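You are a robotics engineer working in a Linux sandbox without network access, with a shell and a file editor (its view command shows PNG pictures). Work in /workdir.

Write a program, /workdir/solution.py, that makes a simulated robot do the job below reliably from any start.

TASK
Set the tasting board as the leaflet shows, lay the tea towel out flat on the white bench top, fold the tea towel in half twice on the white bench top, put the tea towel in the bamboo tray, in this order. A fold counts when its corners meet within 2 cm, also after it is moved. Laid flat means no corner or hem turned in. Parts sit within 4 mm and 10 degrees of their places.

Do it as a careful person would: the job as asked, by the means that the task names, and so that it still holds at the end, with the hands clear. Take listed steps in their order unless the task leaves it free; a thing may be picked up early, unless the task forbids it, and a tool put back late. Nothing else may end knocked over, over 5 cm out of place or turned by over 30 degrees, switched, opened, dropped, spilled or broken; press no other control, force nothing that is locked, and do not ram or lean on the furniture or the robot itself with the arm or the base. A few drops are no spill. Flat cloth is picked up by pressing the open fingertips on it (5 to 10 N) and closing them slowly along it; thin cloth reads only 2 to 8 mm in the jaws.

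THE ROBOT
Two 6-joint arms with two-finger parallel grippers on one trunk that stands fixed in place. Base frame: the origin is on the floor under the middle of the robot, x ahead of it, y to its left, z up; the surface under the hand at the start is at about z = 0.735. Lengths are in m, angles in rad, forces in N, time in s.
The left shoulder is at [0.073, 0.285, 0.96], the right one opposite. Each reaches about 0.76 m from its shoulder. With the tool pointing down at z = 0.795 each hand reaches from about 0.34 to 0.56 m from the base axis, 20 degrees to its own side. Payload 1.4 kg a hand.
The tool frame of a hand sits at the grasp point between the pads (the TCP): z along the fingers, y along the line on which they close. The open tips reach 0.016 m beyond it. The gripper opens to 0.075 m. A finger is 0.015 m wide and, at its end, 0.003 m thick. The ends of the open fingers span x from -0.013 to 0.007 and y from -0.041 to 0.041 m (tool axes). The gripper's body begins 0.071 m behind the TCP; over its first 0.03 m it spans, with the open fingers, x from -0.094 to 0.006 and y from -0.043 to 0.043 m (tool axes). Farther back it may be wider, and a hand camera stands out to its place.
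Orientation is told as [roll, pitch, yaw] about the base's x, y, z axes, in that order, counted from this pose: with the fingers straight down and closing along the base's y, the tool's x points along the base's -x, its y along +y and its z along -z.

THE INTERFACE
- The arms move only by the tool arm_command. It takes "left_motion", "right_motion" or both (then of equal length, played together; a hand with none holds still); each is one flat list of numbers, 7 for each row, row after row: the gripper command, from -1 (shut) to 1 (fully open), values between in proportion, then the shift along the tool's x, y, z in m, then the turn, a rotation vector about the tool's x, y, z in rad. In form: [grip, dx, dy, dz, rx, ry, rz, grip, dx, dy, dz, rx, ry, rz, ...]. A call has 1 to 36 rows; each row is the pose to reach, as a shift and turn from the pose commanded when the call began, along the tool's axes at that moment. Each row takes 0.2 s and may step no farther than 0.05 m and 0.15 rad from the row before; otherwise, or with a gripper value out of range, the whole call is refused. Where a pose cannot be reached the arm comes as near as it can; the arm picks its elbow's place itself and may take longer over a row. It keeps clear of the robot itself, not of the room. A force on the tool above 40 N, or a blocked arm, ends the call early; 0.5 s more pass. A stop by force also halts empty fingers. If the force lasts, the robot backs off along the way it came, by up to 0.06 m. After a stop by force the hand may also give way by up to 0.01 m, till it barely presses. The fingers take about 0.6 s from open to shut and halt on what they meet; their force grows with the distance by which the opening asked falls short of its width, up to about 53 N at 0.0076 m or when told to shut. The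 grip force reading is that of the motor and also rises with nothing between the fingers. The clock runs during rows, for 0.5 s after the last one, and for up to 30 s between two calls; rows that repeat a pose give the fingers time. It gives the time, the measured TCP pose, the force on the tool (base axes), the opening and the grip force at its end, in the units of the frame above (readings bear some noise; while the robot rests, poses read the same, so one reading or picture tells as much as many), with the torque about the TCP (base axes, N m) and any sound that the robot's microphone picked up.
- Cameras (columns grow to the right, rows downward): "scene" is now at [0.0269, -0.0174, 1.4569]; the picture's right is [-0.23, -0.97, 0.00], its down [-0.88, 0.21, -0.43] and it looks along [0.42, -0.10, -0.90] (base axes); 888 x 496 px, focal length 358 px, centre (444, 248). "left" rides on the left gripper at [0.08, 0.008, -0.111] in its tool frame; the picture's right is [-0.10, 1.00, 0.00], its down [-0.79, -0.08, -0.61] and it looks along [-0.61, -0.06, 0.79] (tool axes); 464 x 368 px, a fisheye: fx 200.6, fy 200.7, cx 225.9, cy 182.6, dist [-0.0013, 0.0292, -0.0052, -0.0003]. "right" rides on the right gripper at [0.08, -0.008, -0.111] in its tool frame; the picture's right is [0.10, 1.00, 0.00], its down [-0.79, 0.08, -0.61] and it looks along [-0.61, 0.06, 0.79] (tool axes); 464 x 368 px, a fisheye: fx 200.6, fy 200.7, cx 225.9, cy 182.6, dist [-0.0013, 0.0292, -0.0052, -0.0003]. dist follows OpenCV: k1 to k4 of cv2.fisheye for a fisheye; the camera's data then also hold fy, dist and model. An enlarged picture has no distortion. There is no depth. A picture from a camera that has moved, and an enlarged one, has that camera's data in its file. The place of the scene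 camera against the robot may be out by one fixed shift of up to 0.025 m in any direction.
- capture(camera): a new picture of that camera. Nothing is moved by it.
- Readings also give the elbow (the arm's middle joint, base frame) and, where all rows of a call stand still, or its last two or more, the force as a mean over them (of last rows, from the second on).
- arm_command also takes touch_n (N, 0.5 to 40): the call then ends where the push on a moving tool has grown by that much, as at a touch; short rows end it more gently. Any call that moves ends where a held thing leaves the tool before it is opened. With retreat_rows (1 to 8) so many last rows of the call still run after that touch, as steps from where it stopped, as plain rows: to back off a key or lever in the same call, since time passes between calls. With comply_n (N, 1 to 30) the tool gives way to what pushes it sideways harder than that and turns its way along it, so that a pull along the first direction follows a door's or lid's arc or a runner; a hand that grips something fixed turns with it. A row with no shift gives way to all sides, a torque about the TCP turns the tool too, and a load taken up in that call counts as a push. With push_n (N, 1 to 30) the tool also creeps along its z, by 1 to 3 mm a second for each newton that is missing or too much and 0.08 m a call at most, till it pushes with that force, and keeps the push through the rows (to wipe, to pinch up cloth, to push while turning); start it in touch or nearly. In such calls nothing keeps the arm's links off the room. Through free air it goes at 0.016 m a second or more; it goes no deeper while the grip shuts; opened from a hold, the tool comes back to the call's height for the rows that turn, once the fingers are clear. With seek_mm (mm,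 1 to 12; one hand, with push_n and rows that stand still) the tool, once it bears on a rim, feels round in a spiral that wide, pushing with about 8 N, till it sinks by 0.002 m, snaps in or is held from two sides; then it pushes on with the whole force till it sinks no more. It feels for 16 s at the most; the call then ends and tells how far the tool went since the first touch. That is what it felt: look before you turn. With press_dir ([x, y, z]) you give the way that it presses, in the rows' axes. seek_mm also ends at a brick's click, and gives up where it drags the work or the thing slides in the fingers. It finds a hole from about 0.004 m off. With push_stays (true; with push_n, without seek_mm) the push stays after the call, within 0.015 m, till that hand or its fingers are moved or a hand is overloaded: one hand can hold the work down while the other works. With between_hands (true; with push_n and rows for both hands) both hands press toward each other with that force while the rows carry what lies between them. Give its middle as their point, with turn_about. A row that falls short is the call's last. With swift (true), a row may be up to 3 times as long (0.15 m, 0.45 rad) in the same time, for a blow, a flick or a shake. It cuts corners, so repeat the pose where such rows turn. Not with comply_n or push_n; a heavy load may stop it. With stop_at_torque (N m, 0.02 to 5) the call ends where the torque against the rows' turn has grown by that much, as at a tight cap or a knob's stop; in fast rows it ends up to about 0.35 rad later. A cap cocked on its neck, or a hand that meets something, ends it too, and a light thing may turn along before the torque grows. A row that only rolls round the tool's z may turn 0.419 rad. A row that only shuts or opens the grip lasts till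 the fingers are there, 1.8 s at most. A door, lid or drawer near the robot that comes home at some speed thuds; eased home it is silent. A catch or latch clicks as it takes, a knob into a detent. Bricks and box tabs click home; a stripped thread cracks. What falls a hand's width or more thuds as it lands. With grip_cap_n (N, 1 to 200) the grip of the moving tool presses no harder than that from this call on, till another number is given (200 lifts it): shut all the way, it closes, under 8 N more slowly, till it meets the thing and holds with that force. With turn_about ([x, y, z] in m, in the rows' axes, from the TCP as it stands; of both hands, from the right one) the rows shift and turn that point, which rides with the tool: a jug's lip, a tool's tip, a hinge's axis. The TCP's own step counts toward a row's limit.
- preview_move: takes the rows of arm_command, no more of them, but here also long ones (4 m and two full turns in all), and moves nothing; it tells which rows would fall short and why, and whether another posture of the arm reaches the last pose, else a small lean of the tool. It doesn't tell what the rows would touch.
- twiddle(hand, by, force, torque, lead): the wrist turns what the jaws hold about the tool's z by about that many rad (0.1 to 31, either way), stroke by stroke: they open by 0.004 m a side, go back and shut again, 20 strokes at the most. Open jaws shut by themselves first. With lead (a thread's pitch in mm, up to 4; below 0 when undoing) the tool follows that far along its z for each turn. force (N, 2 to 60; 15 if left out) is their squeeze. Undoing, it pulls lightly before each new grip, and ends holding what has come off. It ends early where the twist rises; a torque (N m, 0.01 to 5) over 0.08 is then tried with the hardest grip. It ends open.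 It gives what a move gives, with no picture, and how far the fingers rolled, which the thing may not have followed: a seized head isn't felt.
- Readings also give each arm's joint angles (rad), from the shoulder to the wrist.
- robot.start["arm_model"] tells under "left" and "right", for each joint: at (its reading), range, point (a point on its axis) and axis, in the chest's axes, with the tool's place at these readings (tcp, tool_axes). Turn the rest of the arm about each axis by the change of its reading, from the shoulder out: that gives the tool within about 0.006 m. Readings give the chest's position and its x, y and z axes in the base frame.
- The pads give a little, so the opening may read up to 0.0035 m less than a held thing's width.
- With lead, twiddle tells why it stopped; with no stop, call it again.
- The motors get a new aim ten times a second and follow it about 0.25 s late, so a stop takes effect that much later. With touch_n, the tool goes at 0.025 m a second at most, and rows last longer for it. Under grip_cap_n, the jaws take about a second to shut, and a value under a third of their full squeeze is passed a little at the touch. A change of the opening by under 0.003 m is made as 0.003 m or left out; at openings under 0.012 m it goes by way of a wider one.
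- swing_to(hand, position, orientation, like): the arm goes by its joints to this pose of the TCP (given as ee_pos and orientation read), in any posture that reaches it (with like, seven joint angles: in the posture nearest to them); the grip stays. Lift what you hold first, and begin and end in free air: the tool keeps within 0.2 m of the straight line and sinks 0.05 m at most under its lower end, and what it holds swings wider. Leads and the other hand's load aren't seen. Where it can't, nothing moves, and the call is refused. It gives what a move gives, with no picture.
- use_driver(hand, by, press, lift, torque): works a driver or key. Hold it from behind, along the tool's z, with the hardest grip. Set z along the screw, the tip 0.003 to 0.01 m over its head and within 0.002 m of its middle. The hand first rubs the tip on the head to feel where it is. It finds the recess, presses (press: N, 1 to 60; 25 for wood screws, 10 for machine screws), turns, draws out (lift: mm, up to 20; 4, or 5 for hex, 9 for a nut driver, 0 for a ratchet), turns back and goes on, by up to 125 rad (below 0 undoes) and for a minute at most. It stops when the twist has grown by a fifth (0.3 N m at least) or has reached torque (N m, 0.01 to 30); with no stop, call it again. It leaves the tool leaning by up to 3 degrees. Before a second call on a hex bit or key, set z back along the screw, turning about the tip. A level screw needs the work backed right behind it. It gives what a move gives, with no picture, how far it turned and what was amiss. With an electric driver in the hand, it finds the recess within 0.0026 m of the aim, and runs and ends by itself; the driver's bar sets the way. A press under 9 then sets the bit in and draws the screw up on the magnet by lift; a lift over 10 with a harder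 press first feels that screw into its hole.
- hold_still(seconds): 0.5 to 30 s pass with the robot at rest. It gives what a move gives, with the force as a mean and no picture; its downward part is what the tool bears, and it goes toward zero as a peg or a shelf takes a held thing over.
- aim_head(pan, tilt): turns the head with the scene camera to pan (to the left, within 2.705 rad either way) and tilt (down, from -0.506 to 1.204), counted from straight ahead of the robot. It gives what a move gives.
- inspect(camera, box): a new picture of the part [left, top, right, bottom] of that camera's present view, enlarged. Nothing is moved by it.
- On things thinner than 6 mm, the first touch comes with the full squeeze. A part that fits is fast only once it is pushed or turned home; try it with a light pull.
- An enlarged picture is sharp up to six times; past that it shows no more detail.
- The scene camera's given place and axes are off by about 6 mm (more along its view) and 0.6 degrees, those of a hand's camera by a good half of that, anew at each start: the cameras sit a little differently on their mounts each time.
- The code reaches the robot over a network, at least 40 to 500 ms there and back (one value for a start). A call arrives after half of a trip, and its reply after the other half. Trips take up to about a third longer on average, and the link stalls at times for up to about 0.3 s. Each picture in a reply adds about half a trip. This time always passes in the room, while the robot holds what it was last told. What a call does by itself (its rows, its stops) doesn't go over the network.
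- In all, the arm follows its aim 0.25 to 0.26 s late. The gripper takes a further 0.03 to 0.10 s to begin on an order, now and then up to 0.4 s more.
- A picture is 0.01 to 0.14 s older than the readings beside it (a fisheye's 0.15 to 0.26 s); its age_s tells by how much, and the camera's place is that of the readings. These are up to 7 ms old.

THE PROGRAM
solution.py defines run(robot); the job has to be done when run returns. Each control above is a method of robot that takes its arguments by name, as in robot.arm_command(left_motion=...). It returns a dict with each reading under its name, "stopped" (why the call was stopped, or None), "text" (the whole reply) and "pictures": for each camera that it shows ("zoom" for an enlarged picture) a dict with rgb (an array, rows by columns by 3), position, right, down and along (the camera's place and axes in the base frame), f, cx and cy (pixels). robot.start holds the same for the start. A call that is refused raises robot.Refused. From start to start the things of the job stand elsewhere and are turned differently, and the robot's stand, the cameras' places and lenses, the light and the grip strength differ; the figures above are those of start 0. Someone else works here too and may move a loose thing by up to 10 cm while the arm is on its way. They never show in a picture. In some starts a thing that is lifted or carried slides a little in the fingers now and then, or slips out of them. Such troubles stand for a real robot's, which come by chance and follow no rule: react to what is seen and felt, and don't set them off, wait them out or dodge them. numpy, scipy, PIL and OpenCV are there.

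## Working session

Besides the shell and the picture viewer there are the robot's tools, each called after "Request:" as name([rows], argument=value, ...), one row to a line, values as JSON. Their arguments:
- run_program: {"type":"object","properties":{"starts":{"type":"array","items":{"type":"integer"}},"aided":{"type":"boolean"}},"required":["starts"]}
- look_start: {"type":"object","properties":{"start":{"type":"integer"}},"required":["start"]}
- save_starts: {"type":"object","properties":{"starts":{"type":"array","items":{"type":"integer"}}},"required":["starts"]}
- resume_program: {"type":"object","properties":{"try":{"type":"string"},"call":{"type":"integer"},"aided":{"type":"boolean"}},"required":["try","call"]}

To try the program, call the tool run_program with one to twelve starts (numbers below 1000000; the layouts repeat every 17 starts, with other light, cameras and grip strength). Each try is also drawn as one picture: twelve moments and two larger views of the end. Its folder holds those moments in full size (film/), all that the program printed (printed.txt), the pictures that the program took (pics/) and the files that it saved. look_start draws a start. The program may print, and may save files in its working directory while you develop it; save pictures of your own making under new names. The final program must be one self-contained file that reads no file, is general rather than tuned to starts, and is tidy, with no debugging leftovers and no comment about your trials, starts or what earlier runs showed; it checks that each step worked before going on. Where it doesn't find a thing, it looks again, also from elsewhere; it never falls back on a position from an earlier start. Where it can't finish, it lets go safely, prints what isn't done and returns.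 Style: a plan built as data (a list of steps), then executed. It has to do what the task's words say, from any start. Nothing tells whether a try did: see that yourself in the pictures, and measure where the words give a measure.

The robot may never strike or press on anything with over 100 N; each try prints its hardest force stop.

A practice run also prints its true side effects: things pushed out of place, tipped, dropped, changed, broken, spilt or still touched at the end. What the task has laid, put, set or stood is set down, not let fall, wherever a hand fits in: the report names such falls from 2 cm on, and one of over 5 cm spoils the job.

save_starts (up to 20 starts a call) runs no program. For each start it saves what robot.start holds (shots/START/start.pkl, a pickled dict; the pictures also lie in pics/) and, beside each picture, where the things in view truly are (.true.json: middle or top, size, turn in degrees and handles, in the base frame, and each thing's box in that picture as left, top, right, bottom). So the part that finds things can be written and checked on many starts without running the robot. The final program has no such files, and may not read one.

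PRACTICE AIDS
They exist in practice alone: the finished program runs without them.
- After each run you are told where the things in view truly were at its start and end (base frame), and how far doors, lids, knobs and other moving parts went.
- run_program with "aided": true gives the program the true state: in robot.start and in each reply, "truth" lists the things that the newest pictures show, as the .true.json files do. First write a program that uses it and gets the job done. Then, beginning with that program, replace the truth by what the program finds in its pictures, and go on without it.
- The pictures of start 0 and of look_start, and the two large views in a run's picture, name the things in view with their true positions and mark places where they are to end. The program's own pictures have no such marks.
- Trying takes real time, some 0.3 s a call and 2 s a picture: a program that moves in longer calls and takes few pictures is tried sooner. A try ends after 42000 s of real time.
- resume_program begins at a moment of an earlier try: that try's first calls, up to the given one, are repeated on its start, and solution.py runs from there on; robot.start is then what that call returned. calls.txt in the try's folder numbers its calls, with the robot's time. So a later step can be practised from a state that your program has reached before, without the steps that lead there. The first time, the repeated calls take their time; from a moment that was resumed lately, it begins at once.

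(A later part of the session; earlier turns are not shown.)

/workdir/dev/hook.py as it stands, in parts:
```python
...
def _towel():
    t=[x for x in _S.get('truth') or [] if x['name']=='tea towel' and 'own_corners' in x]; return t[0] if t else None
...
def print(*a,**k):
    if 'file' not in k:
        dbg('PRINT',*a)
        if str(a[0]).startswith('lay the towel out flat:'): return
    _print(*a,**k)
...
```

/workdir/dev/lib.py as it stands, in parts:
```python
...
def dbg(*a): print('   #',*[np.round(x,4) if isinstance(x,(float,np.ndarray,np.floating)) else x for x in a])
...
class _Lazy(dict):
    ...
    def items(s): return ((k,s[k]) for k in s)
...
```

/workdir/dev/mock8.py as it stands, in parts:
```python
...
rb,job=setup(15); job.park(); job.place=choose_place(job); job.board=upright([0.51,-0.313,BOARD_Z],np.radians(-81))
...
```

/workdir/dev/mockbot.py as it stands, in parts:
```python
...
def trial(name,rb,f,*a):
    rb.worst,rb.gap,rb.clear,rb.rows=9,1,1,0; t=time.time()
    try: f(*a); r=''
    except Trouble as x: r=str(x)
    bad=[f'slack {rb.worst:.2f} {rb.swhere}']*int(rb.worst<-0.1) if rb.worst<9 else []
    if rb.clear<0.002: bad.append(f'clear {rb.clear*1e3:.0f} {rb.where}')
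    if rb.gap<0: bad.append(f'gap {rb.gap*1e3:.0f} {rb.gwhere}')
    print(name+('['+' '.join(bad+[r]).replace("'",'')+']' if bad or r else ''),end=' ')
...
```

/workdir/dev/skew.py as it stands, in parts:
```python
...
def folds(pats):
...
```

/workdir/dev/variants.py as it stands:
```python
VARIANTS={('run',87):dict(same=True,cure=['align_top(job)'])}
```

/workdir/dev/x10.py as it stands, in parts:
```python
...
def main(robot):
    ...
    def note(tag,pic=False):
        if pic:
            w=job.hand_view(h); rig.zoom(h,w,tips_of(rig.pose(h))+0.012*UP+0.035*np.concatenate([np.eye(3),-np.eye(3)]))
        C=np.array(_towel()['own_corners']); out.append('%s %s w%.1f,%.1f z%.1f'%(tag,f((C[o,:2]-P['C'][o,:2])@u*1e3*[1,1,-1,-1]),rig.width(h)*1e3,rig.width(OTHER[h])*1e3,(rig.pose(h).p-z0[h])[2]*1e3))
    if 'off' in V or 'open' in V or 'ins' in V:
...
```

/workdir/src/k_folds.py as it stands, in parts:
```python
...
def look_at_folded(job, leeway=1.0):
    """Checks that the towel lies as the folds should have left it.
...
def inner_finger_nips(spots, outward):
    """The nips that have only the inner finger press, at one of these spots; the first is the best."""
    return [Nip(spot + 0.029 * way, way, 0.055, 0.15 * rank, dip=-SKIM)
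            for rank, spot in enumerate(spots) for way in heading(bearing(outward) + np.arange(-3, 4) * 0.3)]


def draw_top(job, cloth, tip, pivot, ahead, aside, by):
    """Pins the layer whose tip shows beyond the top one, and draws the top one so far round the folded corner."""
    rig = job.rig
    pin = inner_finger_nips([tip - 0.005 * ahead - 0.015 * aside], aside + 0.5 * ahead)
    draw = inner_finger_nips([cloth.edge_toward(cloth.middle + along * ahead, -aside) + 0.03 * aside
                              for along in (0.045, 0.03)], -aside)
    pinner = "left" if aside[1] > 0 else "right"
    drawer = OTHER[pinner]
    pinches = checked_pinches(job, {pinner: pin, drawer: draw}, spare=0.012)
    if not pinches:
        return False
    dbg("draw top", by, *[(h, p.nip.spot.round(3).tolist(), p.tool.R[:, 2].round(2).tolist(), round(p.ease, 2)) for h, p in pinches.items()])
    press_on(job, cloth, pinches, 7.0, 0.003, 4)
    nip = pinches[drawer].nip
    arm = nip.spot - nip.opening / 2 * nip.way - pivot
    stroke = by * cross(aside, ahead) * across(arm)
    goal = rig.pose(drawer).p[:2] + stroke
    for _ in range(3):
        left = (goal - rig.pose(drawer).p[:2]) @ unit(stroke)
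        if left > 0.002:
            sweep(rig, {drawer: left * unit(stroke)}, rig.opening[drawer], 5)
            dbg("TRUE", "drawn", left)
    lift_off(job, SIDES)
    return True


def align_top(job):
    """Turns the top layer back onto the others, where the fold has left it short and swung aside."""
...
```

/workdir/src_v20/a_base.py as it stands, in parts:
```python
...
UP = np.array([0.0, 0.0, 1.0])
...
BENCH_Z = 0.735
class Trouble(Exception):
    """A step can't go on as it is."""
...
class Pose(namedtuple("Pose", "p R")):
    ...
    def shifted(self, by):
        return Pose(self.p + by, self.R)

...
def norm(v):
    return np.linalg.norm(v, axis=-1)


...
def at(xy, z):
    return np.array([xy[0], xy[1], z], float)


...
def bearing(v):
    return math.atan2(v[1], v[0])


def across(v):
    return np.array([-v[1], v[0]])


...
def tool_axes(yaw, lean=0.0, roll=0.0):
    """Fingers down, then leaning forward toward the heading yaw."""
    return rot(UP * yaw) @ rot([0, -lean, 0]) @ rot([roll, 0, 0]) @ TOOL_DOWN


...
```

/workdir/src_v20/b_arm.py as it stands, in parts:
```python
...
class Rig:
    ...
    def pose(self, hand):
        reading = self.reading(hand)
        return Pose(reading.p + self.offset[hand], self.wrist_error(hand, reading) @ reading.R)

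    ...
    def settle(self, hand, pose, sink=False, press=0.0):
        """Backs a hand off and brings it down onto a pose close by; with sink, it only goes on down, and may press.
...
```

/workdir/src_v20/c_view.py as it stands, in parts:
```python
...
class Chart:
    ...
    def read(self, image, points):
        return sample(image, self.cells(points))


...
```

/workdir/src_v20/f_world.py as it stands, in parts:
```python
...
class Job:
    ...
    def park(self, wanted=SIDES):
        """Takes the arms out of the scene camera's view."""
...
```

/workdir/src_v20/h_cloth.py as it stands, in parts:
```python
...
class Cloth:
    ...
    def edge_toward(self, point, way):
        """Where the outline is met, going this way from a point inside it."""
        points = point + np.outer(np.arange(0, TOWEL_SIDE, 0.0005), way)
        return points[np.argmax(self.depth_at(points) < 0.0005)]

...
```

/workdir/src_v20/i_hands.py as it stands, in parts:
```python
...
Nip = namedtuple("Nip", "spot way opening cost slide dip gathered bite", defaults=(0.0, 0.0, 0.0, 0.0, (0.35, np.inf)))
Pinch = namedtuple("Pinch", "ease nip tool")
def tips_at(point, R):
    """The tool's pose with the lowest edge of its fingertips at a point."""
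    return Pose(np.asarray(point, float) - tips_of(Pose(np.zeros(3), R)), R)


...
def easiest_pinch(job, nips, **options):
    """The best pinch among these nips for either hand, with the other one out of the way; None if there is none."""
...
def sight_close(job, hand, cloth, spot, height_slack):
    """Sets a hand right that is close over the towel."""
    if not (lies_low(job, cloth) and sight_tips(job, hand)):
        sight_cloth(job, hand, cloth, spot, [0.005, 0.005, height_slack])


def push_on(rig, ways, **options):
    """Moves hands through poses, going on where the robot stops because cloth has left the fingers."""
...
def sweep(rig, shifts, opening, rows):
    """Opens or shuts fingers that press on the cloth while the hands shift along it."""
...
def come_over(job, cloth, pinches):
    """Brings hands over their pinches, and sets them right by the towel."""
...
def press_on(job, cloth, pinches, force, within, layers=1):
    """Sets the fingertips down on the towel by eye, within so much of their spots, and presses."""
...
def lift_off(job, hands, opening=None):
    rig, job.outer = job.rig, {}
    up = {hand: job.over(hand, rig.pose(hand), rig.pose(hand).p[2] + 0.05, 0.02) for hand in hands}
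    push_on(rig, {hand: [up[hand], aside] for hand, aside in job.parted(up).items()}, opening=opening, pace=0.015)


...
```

```bash
cd /workdir/dev; sed -i 's/return \[Nip(spot + 0.029 \* way, way, 0.055,/return [Nip(spot + 0.039 * way, way, FULL_OPENING,/; s/for along in (0.045, 0.03)\], -aside)/for along in (0.05,)], -aside)/; s/-aside) + 0.03 \* aside$/-aside) + 0.026 * aside/' ../src/k_folds.py
cat > x11.py <<'E'
def geometry(job):
    cloth, quad, _, out = look_at_folded(job, 3.0)
    ahead, aside = -out, across(out) * -np.sign(across(out) @ job.folds[0])
    low, top = (cloth.line[np.argmax(cloth.line @ (a + 0.4 * b))] for a, b in ((ahead, aside), (aside, ahead)))
    C=np.array(_towel()['own_corners'])
    if norm(C[:,None]-C).max()<0.017: raise Trouble('good')
    return cloth,ahead,aside,low,top
def cure_push(job):
    cloth,ahead,aside,low,top=geometry(job); rig=job.rig; hand='left' if aside[1]<0 else 'right'
    nip=Nip(top-0.024*ahead+0.017*aside,ahead,0.03); tool=tips_at(at(nip.spot,BENCH_Z+0.001),tool_axes(bearing(aside),0.0))
    press_on(job,cloth,{hand:Pinch(0,nip,tool)},3.0,0.008)
    goal=low@aside+0.006
    for _ in range(3):
        left=rig.pose(hand).p[:2]@aside-goal
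        if left>0.002: sweep(rig,{hand:left*(0.5*ahead-aside)},0.03,6); dbg('TRUE','pushed',left)
    lift_off(job,[hand])
def cure_flap(job):
    cloth,ahead,aside,low,top=geometry(job); rig=job.rig
    nip=Nip(cloth.edge_toward(cloth.middle+0.04*ahead,-aside)+0.008*aside,ahead,0.03)
    (hand,each),=easiest_pinch(job,[nip]).items(); come_over(job,cloth,{hand:each})
    above=each.tool.shifted(at(0.028*aside,0.028)); push_on(rig,{hand:[above]},pace=0.012); sight_close(job,hand,cloth,nip.spot,0.002); rig.settle(hand,above); dbg('TRUE','above')
    push_on(rig,{hand:[each.tool.shifted(at(0.008*aside,0.011))]},pace=0.004); dbg('TRUE','half')
    push_on(rig,{hand:[each.tool.shifted(0.004*UP)]},pace=0.004,then_press=5.0); dbg('TRUE','flat')
    lift_off(job,[hand])
def cure_draw(job):
    geometry(job); align_top(job)
E
cat > mock9.py <<'E'
exec(open('mock8.py').read().split('po=lib')[0])
lib._towel=lambda:dict(own_corners=np.eye(3)); exec(open('x11.py').read(),lib.__dict__)
for f in (lib.cure_push,lib.cure_flap,lib.cure_draw): job.park(); trial(f.__name__,rb,f,job); print(rb.rows)
E
python3 mock9.py | sed 's/np.float64//g'; echo "VARIANTS={('run',88):dict(same=True,cure=['cure_push(job)','cure_flap(job)','cure_draw(job)'])}" > variants.py; python3 build.py x10.py x11.py
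```

```text
cure_push[slack -0.13 (l, [0.37, -0.09, 0.78], cure_push, press_on) ] 71
cure_flap 62
[([0.442, -0.136], [-0.03, -0.05, -1.0], 0.9), ([0.442, 0.023], [0.48, 0.04, -0.88], 0.83)] cure_draw 65
3313 lines
```

```bash
cd /workdir/dev; cat variants.py; cat x11.py; cat x10.py
```

```text
VARIANTS={('run',88):dict(same=True,cure=['cure_push(job)','cure_flap(job)','cure_draw(job)'])}
def geometry(job):
    cloth, quad, _, out = look_at_folded(job, 3.0)
    ahead, aside = -out, across(out) * -np.sign(across(out) @ job.folds[0])
    low, top = (cloth.line[np.argmax(cloth.line @ (a + 0.4 * b))] for a, b in ((ahead, aside), (aside, ahead)))
    C=np.array(_towel()['own_corners'])
    if norm(C[:,None]-C).max()<0.017: raise Trouble('good')
    return cloth,ahead,aside,low,top
def cure_push(job):
    cloth,ahead,aside,low,top=geometry(job); rig=job.rig; hand='left' if aside[1]<0 else 'right'
    nip=Nip(top-0.024*ahead+0.017*aside,ahead,0.03); tool=tips_at(at(nip.spot,BENCH_Z+0.001),tool_axes(bearing(aside),0.0))
    press_on(job,cloth,{hand:Pinch(0,nip,tool)},3.0,0.008)
    goal=low@aside+0.006
    for _ in range(3):
        left=rig.pose(hand).p[:2]@aside-goal
        if left>0.002: sweep(rig,{hand:left*(0.5*ahead-aside)},0.03,6); dbg('TRUE','pushed',left)
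    lift_off(job,[hand])
def cure_flap(job):
    cloth,ahead,aside,low,top=geometry(job); rig=job.rig
    nip=Nip(cloth.edge_toward(cloth.middle+0.04*ahead,-aside)+0.008*aside,ahead,0.03)
    (hand,each),=easiest_pinch(job,[nip]).items(); come_over(job,cloth,{hand:each})
    above=each.tool.shifted(at(0.028*aside,0.028)); push_on(rig,{hand:[above]},pace=0.012); sight_close(job,hand,cloth,nip.spot,0.002); rig.settle(hand,above); dbg('TRUE','above')
    push_on(rig,{hand:[each.tool.shifted(at(0.008*aside,0.011))]},pace=0.004); dbg('TRUE','half')
    push_on(rig,{hand:[each.tool.shifted(0.004*UP)]},pace=0.004,then_press=5.0); dbg('TRUE','flat')
    lift_off(job,[hand])
def cure_draw(job):
    geometry(job); align_top(job)
exec(open('/workdir/dev/x2.py').read().split('class TimeUp')[0])
HOLD={}
def load_calls(name):
    f=open(f'/workdir/data/{name}/calls.pks','rb'); C={}
    while True:
        try: c=_pickle.load(f); C[c['n']]=c
        except Exception: return C
def replay(rig,K,n):
    before=K[n]['aim']; k=dict(K[n]['k']); rows={}
    for h in SIDES:
        if h+'_motion' in k:
            R=np.reshape(k.pop(h+'_motion'),(-1,7)); rows[h]=[(Pose(*before[h])@Pose(r[1:4],rot(r[4:])),max((r[0]+1)/2*FULL_OPENING,HOLD.get(h,0))) for r in R]
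    try: rig.play(rig.spaced(rows,k.get('swift',False)),**k)
    except Stopped as s: print('stop',n,str(s)[:60])
def main(robot):
    job=Job(robot); rig=job.rig; name=V.get('src','072')+'_start%d'%START; K=load_calls(name); M=_pickle.load(open(f'/workdir/runs/{name}/marks.pkl','rb'))
    i=min((i for i,m in enumerate(M) if m['tag']=='gathered'),key=lambda i:abs(K[max(k for k in K if k<=M[i-1]['n'])]['st']['clock']-rig.state['clock']))
    P=M[i-1]; last=K[min(k for k in K if k>P['n'])]; h=max(SIDES,key=lambda h:P['w'][h]); job.tuned=set(SIDES)
    for k in SIDES: rig.aim[k]=Pose(*last['aim'][k]); rig.opening[k]=0.073 if k==h else 0.043
    T={k:tips_of(Pose(*P['tools'][k])) for k in SIDES}; v=unit((T[h]-T[OTHER[h]])[:2]); u=across(v)*np.sign(across(v)[0])
    o=np.argsort(P['C'][:,:2]@u); o=list(o[:2][np.argsort(-P['C'][o[:2],2])])+list(o[2:][np.argsort(P['C'][o[2:],2])])
    f=lambda v:','.join('%d'%round(x) for x in v); out=[]; z0={k:rig.pose(k).p for k in SIDES}
    def note(tag,pic=False):
        if pic:
            w=job.hand_view(h); rig.zoom(h,w,tips_of(rig.pose(h))+0.012*UP+0.035*np.concatenate([np.eye(3),-np.eye(3)]))
        C=np.array(_towel()['own_corners']); out.append('%s %s w%.1f,%.1f z%.1f'%(tag,f((C[o,:2]-P['C'][o,:2])@u*1e3*[1,1,-1,-1]),rig.width(h)*1e3,rig.width(OTHER[h])*1e3,(rig.pose(h).p-z0[h])[2]*1e3))
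    if 'off' in V or 'open' in V or 'ins' in V:
        goal=rig.pose(h).shifted(at(V.get('off',0)*1e-3*u-V.get('ins',0)*1e-3*v,0)); push_on(rig,{h:[rig.pose(h).shifted(0.012*UP)]}); rig.grip([h],V.get('open',73)*1e-3)
        for _ in range(2): rig.settle(h,goal.shifted(0.01*UP))
        rig.settle(h,goal,sink=True,press=V.get('force',10.0)); out.append('moved %.1f'%((rig.pose(h).p-z0[h])[:2]@u*1e3))
    if V.get('same'):
        for n in K:
            if P['n']<n<=M[i+1]['n']: replay(rig,K,n)
        note('shut')
    elif 'do' in V: exec(V['do'],{**globals(),**locals()})
    else:
        sweep(rig,{k:np.zeros(2) for k in SIDES},V['g']*1e-3,12); note('gath')
        push_on(rig,{k:[rig.pose(k).shifted((k==h)*V.get('lift',0)*1e-3*UP)] for k in SIDES}); note('eased',True)
        rig.grip(SIDES,0.0,rows=V.get('rows',1)); rig.grip(SIDES,0.0,rows=2,grip_cap_n=200); note('shut')
    for n in K:
        if M[i+1]['n']<n<=M[i+5]['n']:
            if n==M[i+4]['n']+1: rig.call('hold_still',seconds=1.0)
            replay(rig,K,n)
    L=M[i+5]; v2=unit((L['tools'][h][0]-L['tools'][OTHER[h]][0])[:2]); u2=across(v2)*np.sign(across(v2)[0])
    def show(tag,C=None):
        E=np.array(_towel()['own_corners'] if C is None else C)[o]; e=(E-E[0])*1e3; O=(E[0]-L['C'][o[0]])*1e3
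        print(tag,' '.join('%d,%d'%(x[:2]@v2,x[:2]@u2) for x in (O,*e[1:])),'z',f(E[:,2]*1e3-735),'=> %d'%(norm(E[:,None]-E).max()*1e3))
    print(' | '.join(out)); show('laid')
    if 'cure' not in V: return
    for n in K:
        if M[i+5]['n']<n<=M[i+8]['n']: replay(rig,K,n)
    import glob
    for k in SIDES:
        for n in range(P['n'],0,-1):
            p=f'/workdir/data/{name}/{n}.pkl'
            if os.path.exists(p):
                e=_pickle.load(open(p,'rb'))
                if e['cam']==k and e['pic'].get('dist') is not None: break
        keep=rig.state; rig.state=e['state']; rd=rig.reading(k); tool=Pose(*e['tools'][k])
        rig.offset[k]=tool.p-rd.p; rig.twist[k]=np.linalg.solve(wrist_axes(k,rd).T,rotvec(tool.R@rd.R.T))
        raw=rd@tool.inverse()@Pose(*e['pose']); rig.camera_shift[k]=raw.R.T@(raw.p-np.array(e['pic']['position'])); rig.state=keep
        st=K[max(n for n in K if n<=P['n'])]['st']; rig.offset[k]=P['tools'][k][0]-np.array(st[k+'_ee_pos'])
        job.offsets[k],job.twists[k]=[rig.offset[k]],[rig.twist[k]]*9
    job.survey(); job.place=choose_place(job); job.folds=[-v2,-u2]
    for code in V['cure']:
        m=len(_S.get('marks',[]))
        try: exec(code,{**globals(),**locals()})
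        except Trouble as t: print('trouble',t)
        for x in _S['marks'][m:]: show(' '+x['tag'],x['C'])
    look_at_towel(job,4); show('end')
```

```bash
cd /workdir; cat src/k_folds.py
```

```text
# ---------------------------------------------------------------- folding the towel and putting it away

TILT = 0.8  # how far the fingers point back as they lay a crease down
CORNERS_MEET = 0.019  # how far apart the corners of a fold may seem to lie
CREASE_BULGE = 0.0035  # how much each fold adds to the towel's outline
HANG_CLEAR = 0.035  # how far the hems hang over the bench
EASED = (0.0025, 0.0)  # for each try, how far a finger is eased off the bench as it slides under the towel

# How a fold is made: the layers that it starts from; for both ends of its crease, the pinch's opening and its good bite;
# how far inside the outline the pinches may be, the best first; the opening at which the fingers stop pressing, their
# force, and how high the fingertips end.
Fold = namedtuple("Fold", "layers openings bites insets gathered force end")
FIRST_FOLD = Fold(1, (0.043, 0.043), ((0.35, 3.6), (0.35, 3.6)), (0.009,), 0.0, 7.0, 0.005)
SECOND_FOLD = Fold(2, (0.043, 0.073), ((0.35, 3.1), (1.9, 3.1)), (0.018, 0.014, 0.01), 0.018, 10.0, 0.007)

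# Where the held towel is to be: the place of the fingertips' middle, its turn since it was taken, and the fingers' tilt.
Stage = namedtuple("Stage", "point turn tilt")


def middle_of(pinches):
    return np.mean([each.nip.spot for each in pinches.values()], 0)


def held_poses(job, room, pinches, stage):
    """By hand, the strain and the pose at a stage."""
    spin, middle, widest = rot(UP * stage.turn), middle_of(pinches), max(each.nip.opening for each in pinches.values())
    points = {hand: stage.point + spin @ at(each.nip.spot - middle, 0)
              + (widest - each.nip.opening) / 2 * rot(1.7 * stage.tilt) @ UP
              for hand, each in pinches.items()}
    return {hand: holding_at(job, room, hand, points[hand], rot(stage.tilt) @ spin @ each.tool.R)
            for hand, each in pinches.items()}


def move_held(job, pinches, stages, pace=0.02, turn=0.11):
    room = Room(job.blocks(tray_open=True))
    poses = [held_poses(job, room, pinches, stage) for stage in stages]
    haul(job, {hand: [each[hand][1] for each in poses] for hand in pinches}, pace=pace, turn=turn)


def laying_stages(fold, goal, way, turn):
    """The stages that trail the doubled towel down, going this way, till the fingertips are at the goal."""
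    length, tilt = (TOWEL_SIDE - max(fold.openings)) / 2, TILT * np.cross(UP, way)
    steps = ((0.2, length + HANG_CLEAR, 0.0), (0.1, length + HANG_CLEAR - 0.07, 0.3), (0.062, 0.05, 0.75),
             (0.03, fold.end + 0.012, 1.0), (0.015, fold.end + 0.002, 1.0), (0.0, fold.end, 1.0))
    return [Stage(at(goal - back * way[:2], BENCH_Z + rise), turn, share * tilt) for back, rise, share in steps]


def choose_lay(job, fold, pinches, width, way, turn, goals):
    """The stages for the goal, among these with their costs, that has most room for the towel and suits the arms best."""
    solid, room, best = Room(job.blocks()), Room(job.blocks(tray_open=True)), (np.inf, None)

    def crowding(goal):
        corners = np.array([goal + ahead * way[:2] + side * width / 2 * across(way)
                            for ahead, side in ((0.025, -1), (0.025, 1), (-0.2, 1), (-0.2, -1))])
        border = lifted(border_of(corners), BENCH_Z)
        overhang = beyond_edge(job.bench, BENCH_HALF, border).max()
        return 30 * (max(0.035 - solid.distance(border).min(), 0) + max(0.03 + overhang, 0))

    for cost, goal in sorted(((cost + crowding(goal), goal) for cost, goal in goals), key=lambda option: option[0]):
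        if cost >= best[0]:
            break
        stages = laying_stages(fold, goal, way, turn)
        checks = ((stages[0], 0.3), (stages[-1], 1.0), (stages[-1]._replace(point=stages[-1].point + 0.04 * way), 0.5))
        for stage, weight in checks:
            strains, poses = zip(*held_poses(job, room, pinches, stage).values())
            cost += weight * sum(strains) + 40 * max(0.015 - job.rig.gap(dict(zip(pinches, poses)), HOLDING_BALLS), 0)
        best = min(best, (cost, stages), key=lambda option: option[0])
    dbg("lay plan", best[0], best[1][-1].point, way, turn)
    return best[1]


def fold_by_crease(job, cloth, fold, pinches, stages, way):
    """Lifts the towel by the line of its crease, so that the halves hang together, and trails them down."""
    first, level = stages[0], np.zeros(3)
    start, top = at(middle_of(pinches), BENCH_Z), at(middle_of(pinches), first.point[2])
    pinch(job, cloth, pinches, fold.force, 0.002, fold.layers)
    move_held(job, pinches, [Stage(start + share * (top - start), 0.0, level) for share in (0.3, 0.65, 1.0)])
    dbg("TRUE", "hung", [job.hand_view(hand) and 0 for hand in pinches])
    move_held(job, pinches, [Stage(top + share * (first.point - top), share * first.turn, level)
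                             for share in (0.33, 0.66, 1.0)])
    job.rig.call("hold_still", seconds=1.0)
    dbg("TRUE", "ready")
    move_held(job, pinches, stages[1:], [SWEEP, 0.035, 0.02, 0.012, 0.012], 0.25)
    dbg("TRUE", "laid", [job.rig.pose(h).R[:, 2].round(2).tolist() for h in pinches])
    slip_out(job, pinches, [0.045 * way + 0.006 * UP], 0.024)
    job.folds = [heading(bearing(earlier) + first.turn) for earlier in job.folds] + [way[:2]]


def crease_nips(fold, ends):
    """By hand, the nips on the line between two points of the outline."""
    line = unit(ends[1] - ends[0])
    hands = ("right", "left") if line[1] > 0 else ("left", "right")
    return {hand: [Nip(end + side * inset * line, across(line), opening, 60 * (fold.insets[0] - inset),
                       gathered=fold.gathered, bite=bite) for inset in fold.insets]
            for hand, end, side, opening, bite in zip(hands, ends, (1, -1), fold.openings, fold.bites)}


def fold_across(job, cloth, fold, ends):
    """Folds the towel along the line through two points, and lays it down with the crease toward the robot."""
    middle, line = ends.mean(0), unit(ends[1] - ends[0])
    ends = [cloth.edge_toward(middle, side * line) for side in (-1, 1)]
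    pinches, way = checked_pinches(job, crease_nips(fold, ends)), -job.place.R[:, 0]
    if not pinches:
        return False
    dbg("crease pinches", *[(h, p.nip.spot.round(3).tolist(), p.tool.R[:, 2].round(2).tolist(), round(tool_yaw(p.tool), 2), round(p.ease, 2)) for h, p in pinches.items()])
    goals = [(3 * norm(np.subtract(offset, [-0.02, 0])), job.place([*offset, 0])[:2])
             for offset in itertools.product(np.arange(-0.06, 0.03, 0.015), np.arange(-0.04, 0.07, 0.02))]
    turn = wrap(2 * (bearing(way) - bearing(across(line)))) / 2
    stages = choose_lay(job, fold, pinches, TOWEL_SIDE / fold.layers, way, turn, goals)
    fold_by_crease(job, cloth, fold, pinches, stages, way)
    return True


def fold_once(job):
    cloth = look_at_towel(job)
    square = cloth.square(job.place.yaw)
    if flaws_among(cloth.gaps(square), 0.012):
        raise Undone("the towel doesn't lie flat")
    ends = middles_of(square)[[0, 2]]
    if not fold_across(job, cloth, FIRST_FOLD, ends):
        slide_towel(job, cloth, 1, wrap(job.place.yaw + np.pi / 2 - bearing(ends[1] - ends[0])), job.place.p[:2])
        raise Trouble("the towel had to be moved within reach")


def look_at_folded(job, leeway=1.0):
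    """Checks that the towel lies as the folds should have left it.

    Gives the towel, its outline's corners, the number of the side that is the last crease, and the way out across that."""
    cloth = look_at_towel(job, 2 * len(job.folds))
    quad = cloth.quad()
    crease = np.argmax(-np.array([across(side) for side in unit(np.roll(quad, -1, 0) - quad)]) @ job.folds[-1])
    job.folds[-1] = -across(unit(quad[crease - 3] - quad[crease]))
    sides = np.roll(sides_of(quad), -crease)
    wanted = TOWEL_SIDE * np.array([1.0, 0.5, 1.0, 0.5] if len(job.folds) == 1 else [0.5] * 4)
    dbg("FOLDED", len(job.folds), sides, sides_of(cloth.box()), cloth.misses(np.roll(quad, -crease, 0)), cloth.area / TOWEL_SIDE ** 2)
    overhang = (np.sort(sides_of(cloth.box())) - np.sort(wanted)).max() - CREASE_BULGE * len(job.folds)
    if max(np.abs(sides - wanted).max() / 2, overhang) > leeway * CORNERS_MEET:
        raise Undone("the corners of the folded towel don't meet")
    return cloth, quad, crease, job.folds[-1]


def press_crease(job):
    """Presses the fingertips on the first crease, which the fold leaves standing up."""
    cloth, quad, crease, out = look_at_folded(job)
    for share in (0.21, 0.79):
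        spot = quad[crease] + share * (quad[crease - 3] - quad[crease]) - 0.005 * out
        pinches = easiest_pinch(job, [Nip(spot, across(out), FULL_OPENING)])
        if pinches:
            press_on(job, cloth, pinches, 9.0, 0.01, 2)
            job.rig.call("hold_still", seconds=1.0)
            lift_off(job, pinches)


def iron_corners(job):
    """Irons the folded towel's loose corners, of which the topmost tend to curl up."""
    cloth, quad, _, _ = look_at_folded(job)
    gaps = cloth.gaps(quad)
    for number in np.argsort(quad @ sum(job.folds))[:3 - len(job.folds)]:
        gap = gaps[number]
        iron(job, cloth, gap._replace(point=gap.point - 0.003 * len(job.folds) * gap.way, cut=0.0), 2 * len(job.folds))


def slide_folded(job, facing, goal):
    """Slides the folded towel till its middle is near a goal and its last crease faces this heading."""
    for tries in range(4):
        cloth, _, _, out = look_at_folded(job)
        turn = wrap(facing - bearing(out))
        if abs(turn) < 0.1 + 0.1 * tries and norm(goal - cloth.middle) < 0.015 + 0.015 * tries:
            return
        slide_towel(job, cloth, 2 * len(job.folds), turn, goal)


def turn_lengthwise(job, awkward=(np.inf, np.inf)):
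    """Slides the doubled towel to where both hands can take its middle; its more curled end is to come on top."""
    def ease(angle, *offset):
        middle, line = job.place([*offset, 0])[:2], heading(job.place.yaw + np.pi / 2 + angle)
        ends = middle + np.outer([-1, 1], job.curled_end * (TOWEL_SIDE / 4 - 0.003) * line)
        cost = 2 * norm(offset) + 0.3 * abs(angle) + (norm(middle - awkward) < 0.025)
        return max(ease_of(plan_pinches(job, crease_nips(SECOND_FOLD, ends))), -0.3) - cost

    spots = list(itertools.product((-0.3, 0.0, 0.3), (-0.025, 0.0, 0.025), np.arange(-3, 3) * 0.015))
    eases = np.reshape([ease(*spot) for spot in spots], (3, 3, -1))
    angle, *offset = spots[np.argmax(eases + 2 * ndimage.uniform_filter(eases, (1, 3, 3)))]
    dbg("lengthwise", offset, angle, job.curled_end)
    slide_folded(job, job.place.yaw + angle - job.curled_end * np.pi / 2, job.place([*offset, 0])[:2])


def fold_again(job):
    cloth, quad, crease, out = look_at_folded(job)
    ends = middles_of(quad)[[crease, crease - 2]]
    if abs(out @ job.place.R[:2, 0]) > 0.55 or not fold_across(job, cloth, SECOND_FOLD, ends):
        turn_lengthwise(job, cloth.middle)
        raise Trouble("the towel had to be moved within reach")


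def inner_finger_nips(spots, outward):
    """The nips that have only the inner finger press, at one of these spots; the first is the best."""
    return [Nip(spot + 0.039 * way, way, FULL_OPENING, 0.15 * rank, dip=-SKIM)
            for rank, spot in enumerate(spots) for way in heading(bearing(outward) + np.arange(-3, 4) * 0.3)]


def draw_top(job, cloth, tip, pivot, ahead, aside, by):
    """Pins the layer whose tip shows beyond the top one, and draws the top one so far round the folded corner."""
    rig = job.rig
    pin = inner_finger_nips([tip - 0.005 * ahead - 0.015 * aside], aside + 0.5 * ahead)
    draw = inner_finger_nips([cloth.edge_toward(cloth.middle + along * ahead, -aside) + 0.026 * aside
                              for along in (0.05,)], -aside)
    pinner = "left" if aside[1] > 0 else "right"
    drawer = OTHER[pinner]
    pinches = checked_pinches(job, {pinner: pin, drawer: draw}, spare=0.012)
    if not pinches:
        return False
    dbg("draw top", by, *[(h, p.nip.spot.round(3).tolist(), p.tool.R[:, 2].round(2).tolist(), round(p.ease, 2)) for h, p in pinches.items()])
    press_on(job, cloth, pinches, 7.0, 0.003, 4)
    nip = pinches[drawer].nip
    arm = nip.spot - nip.opening / 2 * nip.way - pivot
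    stroke = by * cross(aside, ahead) * across(arm)
    goal = rig.pose(drawer).p[:2] + stroke
    for _ in range(3):
        left = (goal - rig.pose(drawer).p[:2]) @ unit(stroke)
        if left > 0.002:
            sweep(rig, {drawer: left * unit(stroke)}, rig.opening[drawer], 5)
            dbg("TRUE", "drawn", left)
    lift_off(job, SIDES)
    return True


def align_top(job):
    """Turns the top layer back onto the others, where the fold has left it short and swung aside."""
    cloth, quad, _, out = look_at_folded(job, 2.0)
    ahead, aside = -out, across(out) * -np.sign(across(out) @ job.folds[0])
    low, top = (cloth.line[np.argmax(cloth.line @ (a + 0.4 * b))] for a, b in ((ahead, aside), (aside, ahead)))
    pivot, askew = quad[np.argmin(quad @ (ahead + aside))], (low - top) @ unit(ahead - aside)
    dbg("ASKEW", askew, (low - top) @ ahead, (low - top) @ aside, norm(cloth.top_layer() - top).min())
    if askew > 0.013:
        return draw_top(job, cloth, low, pivot, ahead, aside, askew / norm(top - pivot))


def corners_apart(job, cloth, quad):
    dbg("APART", cloth.tips_apart(quad[np.argmin(quad @ sum(job.folds))]), sides_of(cloth.box()))
    return cloth.tips_apart(quad[np.argmin(quad @ sum(job.folds))])


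def check_corners(job):
    """Checks, while there is time to fold anew, that the corners meet with something to spare for the way into the tray."""
    cloth, quad, _, _ = look_at_folded(job)
    if corners_apart(job, cloth, quad) > 0.85 * CORNERS_MEET and job.has_time():
        raise Undone("the corners of the folded towel don't meet well")


def into_tray(job):
    """The way along one of the tray's sides that leads from the towel's place into it."""
    ways = heading(job.tray.yaw + np.arange(4) * np.pi / 2)
    return ways[np.argmax(ways @ (job.tray.p - job.place.p)[:2])]


def turn_to_tray(job):
    """Slides the folded towel in front of the tray, with its last crease toward it."""
    way = into_tray(job)
    slide_folded(job, bearing(way), job.tray.p[:2] - (TRAY_HALF[0] + 0.12 + TOWEL_SIDE / 4) * way)


def scoop(job, cloth, pinches, out):
    """Slides the lower finger of a tilted hand in under the folded towel's crease, and shuts the other one on it."""
    rig, opening = job.rig, 0.03
    (hand, each), = pinches.items()
    start = Stage(at(each.nip.spot + 0.045 * out[:2], BENCH_Z + 0.001), 0.0, TILT * np.cross(UP, out))
    shut = held_poses(job, Room(job.blocks(tray_open=True)), pinches, start)[hand][1]
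    wide = shut.shifted(upper_side(shut) * opening / 2)
    job.come_to({hand: wide.shifted(0.04 * UP)}, opening)
    for height in (0.02, 0.008):
        sight_cloth(job, hand, cloth, each.nip.spot, [0.007, 0.007, 0.003])
        rig.settle(hand, wide.shifted(height * UP))
    rig.settle(hand, wide.shifted(-0.004 * UP), sink=True, press=4.0)
    dbg("TRUE", "down", (rig.pose(hand).p - wide.p) * 1e3, rig.state[hand + "_contact_force"])
    rig.offset[hand] = rig.offset[hand] + (wide.p[2] - rig.pose(hand).p[2]) * UP
    for forward in (0.0, 0.02, 0.045):
        push_on(rig, {hand: [wide.shifted(EASED[job.misses[hand]] * UP - forward * out)]}, pace=0.006)
        dbg("TRUE", "round", (rig.pose(hand).p - wide.p) * 1e3, rig.state[hand + "_contact_force"])
    dbg("view", job.hand_view(hand) and 0)
    now = rig.pose(hand)
    push_on(rig, {hand: [now.shifted(-upper_side(now) * opening / 2)]}, opening=0.0, pace=0.003)
    rig.grip([hand], 0.0, rows=2, grip_cap_n=200)
    dbg("TRUE", "shut")
    job.misses[hand] = (job.misses[hand] + 1) * (rig.width(hand) < 0.35 * LAYER)
    if job.misses[hand]:
        raise Trouble("the fingers didn't get round the folded towel")


def put_in_tray(job):
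    """Takes the folded towel by its last crease and draws it low over the rim into the tray.

    Where a finger doesn't get under the crease, the other one pins the towel while it gathers the crease up."""
    cloth, quad, crease, out = look_at_folded(job)
    way, out, edge = at(into_tray(job), 0), at(out, 0), middles_of(quad)[crease]
    if job.misses["left"] < len(EASED):
        nip, depth = Nip(edge - 0.028 * out[:2], out[:2], 0.03), 0.005
    else:
        nip, depth = Nip(edge - 0.004 * out[:2], out[:2], 0.036, slide=0.018, dip=0.1), 0.016
    pinches = plan_pinches(job, {"left": [nip]}) if way @ out > 0.8 else None
    if not pinches:
        turn_to_tray(job)
        raise Trouble("the towel had to be moved within reach")
    if nip.slide:
        pinch(job, cloth, pinches, 7.0, 0.003, 4)
    else:
        scoop(job, cloth, pinches, out)
    now, turn, tilt = tips_of(job.rig.pose("left")), wrap(bearing(way) - bearing(out)), TILT * np.cross(UP, way)
    aside = (now[:2] - cloth.box().mean(0)) @ across(out)
    goal = at(job.tray.p[:2] + (TOWEL_SIDE / 4 - depth) * way[:2] + aside * across(way), TRAY_FLOOR_Z + 0.007)
    rim = at(goal - 0.185 * way, BENCH_Z + 0.048)
    move_held(job, pinches, [Stage(now + (rim - now) * [0.4, 0.4, 0.7], turn / 2, rot(-UP * turn / 2) @ tilt),
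                             Stage(rim, turn, tilt), Stage(rim + 0.11 * way, turn, tilt),
                             Stage(goal - 0.02 * way + 0.018 * UP, turn, 0.8 * tilt), Stage(goal, turn, 0.6 * tilt)], 0.012)
    dbg("TRUE", "laid")
    slip_out(job, pinches, [0.012 * way + 0.012 * UP, 0.025 * way + 0.04 * UP], 0.03)


def check_tray(job):
    """Checks that the towel lies within the rim, and that no layer stands out from the others at the loose corner."""
    cloth, quad, _, out = look_at_folded(job)
    dbg("TRAY", job.tray.inverse()(lifted(cloth.box(), 0))[:, :2].round(3).tolist())
    if beyond_edge(job.tray, TRAY_HALF, lifted(cloth.line, BENCH_Z)).max() > -0.005:
        slide_towel(job, cloth, 8, wrap(4 * (job.tray.yaw - bearing(out))) / 4, job.tray.p[:2])
        raise Trouble("the towel had to be moved off the tray's rim")
    if corners_apart(job, cloth, quad) > CORNERS_MEET:
        raise Undone("the corners of the towel in the tray don't meet")
```

Request:
resume_program(try="072_start270", call=641, aided=true)

```text
start 270: the program ran to its end; ended at 971 s after 107 calls; force stops 0; side effects: none; picture: runs/088_start270/film.png
truly, at the start (base frame, m): tasting board middle [0.502, -0.309, 0.743], turned -81.0 degrees; clay teapot middle [0.351, -0.274, 0.759], turned -94.0 degrees; teapot lid middle [0.484, -0.516, 0.748], turned 110.0 degrees; tasting cup middle [0.357, -0.09, 0.752], turned 56.0 degrees; tasting cup middle [0.262, -0.293, 0.752], turned -41.0 degrees; tasting cup middle [0.343, -0.388, 0.752], turned -80.0 degrees; tea towel middle [0.411, 0.036, 0.751], its own corners [[0.429, 0.148, 0.737], [0.376, 0.063, 0.736], [0.457, -0.059, 0.736], [0.489, 0.076, 0.742]], 25% lying open; white bench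 top top [0.57, -0.01, 0.735], turned -90.0 degrees; bamboo tray top [0.41, 0.325, 0.739], turned -90.0 degrees; bamboo tray middle [0.41, 0.325, 0.746], turned -90.0 degrees; leaflet middle [0.754, -0.287, 0.868], turned -89.0 degrees
truly, at the end (base frame, m): tasting board middle [0.502, -0.309, 0.743], turned -81.0 degrees; clay teapot middle [0.537, -0.305, 0.769], turned -81.0 degrees; teapot lid middle [0.537, -0.302, 0.799], turned 130.0 degrees; tasting cup middle [0.471, -0.38, 0.762], turned -15.0 degrees; tasting cup middle [0.462, -0.313, 0.762], turned 169.0 degrees; tasting cup middle [0.452, -0.249, 0.762], turned -32.0 degrees; tea towel middle [0.401, -0.024, 0.739], its own corners [[0.453, -0.105, 0.742], [0.472, -0.091, 0.74], [0.47, -0.094, 0.739], [0.463, -0.096, 0.738]], 28% lying open; white bench top top [0.57, -0.01, 0.735], turned -90.0 degrees; bamboo tray top [0.41, 0.325, 0.739], turned -90.0 degrees
shut 35,34,33,49 w4.5,4.2 z2.1
laid 0,2 -3,4 -3,8 14,-16 z 3,4,5,3 => 31
trouble the left hand's way is out of reach
 look 30,-63 -2,5 -3,9 13,-16 z 3,4,5,6 => 31
 look 30,-63 -2,5 -3,9 13,-16 z 3,4,5,6 => 31
 above 30,-63 -2,5 -3,9 13,-16 z 3,4,5,6 => 31
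 half 25,-58 -2,5 -3,8 14,-15 z 3,4,5,7 => 29
 flat 22,-57 -2,6 -2,9 14,-14 z 3,4,5,7 => 29
 look 22,-57 -2,6 -3,9 11,-11 z 3,4,5,8 => 26
 look 22,-57 -2,6 -3,9 11,-11 z 3,4,5,8 => 26
 pressed 22,-56 -2,5 -3,8 9,-11 z 3,3,5,10 => 24
 drawn 22,-56 -2,5 -3,8 9,-11 z 3,3,5,10 => 24
 drawn 21,-57 -1,6 -3,9 9,-12 z 3,3,5,10 => 26
 drawn 19,-57 -1,6 -3,9 7,-13 z 3,3,5,11 => 25
end 19,-59 -1,7 -3,9 7,-11 z 3,4,5,7 => 23
real 297 clock 969.1 calls 105
```

```bash
cd /workdir; ls runs/088_start270; tail -60 runs/088_start270/calls.txt | cut -c1-150; ls runs/088_start270/pics | tail -40; cat runs/088_start270/*.log 2>/dev/null | tail -40
```

```text
calls.txt
dbg.txt
film
film.png
marks.pkl
pics
printed.txt
solution.py
689 909.2 s arm_command
690 916.7 s arm_command
691 916.9 s capture
692 917.2 s inspect
693 917.7 s inspect
694 918.1 s inspect
695 918.3 s inspect
696 918.6 s inspect
697 918.8 s capture
698 919.1 s inspect
699 919.6 s inspect
700 920.0 s inspect
701 920.2 s inspect
702 920.5 s inspect
703 921.3 s preview_move
704 926.8 s arm_command
705 928.8 s arm_command
706 929.9 s hold_still
707 930.0 s capture
708 931.3 s hold_still
709 931.4 s capture
710 932.7 s arm_command
711 934.6 s arm_command
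712 934.7 s inspect
713 936.6 s arm_command
714 936.8 s inspect
715 938.5 s arm_command
716 938.6 s inspect
717 940.6 s arm_command
718 940.7 s inspect
719 942.0 s hold_still
720 942.1 s capture
721 944.0 s arm_command
722 944.2 s inspect
723 945.4 s hold_still
724 945.5 s capture
725 947.2 s arm_command
726 947.3 s inspect
727 948.5 s hold_still
728 948.7 s capture
729 949.8 s arm_command
730 951.6 s arm_command
731 951.7 s inspect
732 953.1 s hold_still
733 953.2 s capture
734 954.9 s arm_command
735 955.0 s inspect
736 956.2 s hold_still
737 956.4 s capture
738 958.1 s arm_command
739 959.7 s arm_command
740 961.4 s arm_command
741 963.2 s arm_command
742 969.1 s arm_command
743 969.3 s capture
744 969.6 s inspect
745 970.1 s inspect
746 970.5 s inspect
747 970.7 s inspect
748 971.0 s inspect
765_left.json
765_left.png
768_zoom.json
768_zoom.png
770_zoom.json
770_zoom.png
772_zoom.json
772_zoom.png
774_zoom.json
774_zoom.png
776_left.json
776_left.png
778_zoom.json
778_zoom.png
780_left.json
780_left.png
782_zoom.json
782_zoom.png
784_left.json
784_left.png
787_zoom.json
787_zoom.png
789_left.json
789_left.png
791_zoom.json
791_zoom.png
793_left.json
793_left.png
800_scene.json
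800_scene.png
801_zoom.json
801_zoom.png
802_zoom.json
802_zoom.png
803_zoom.json
803_zoom.png
804_zoom.json
804_zoom.png
805_zoom.json
805_zoom.png
```

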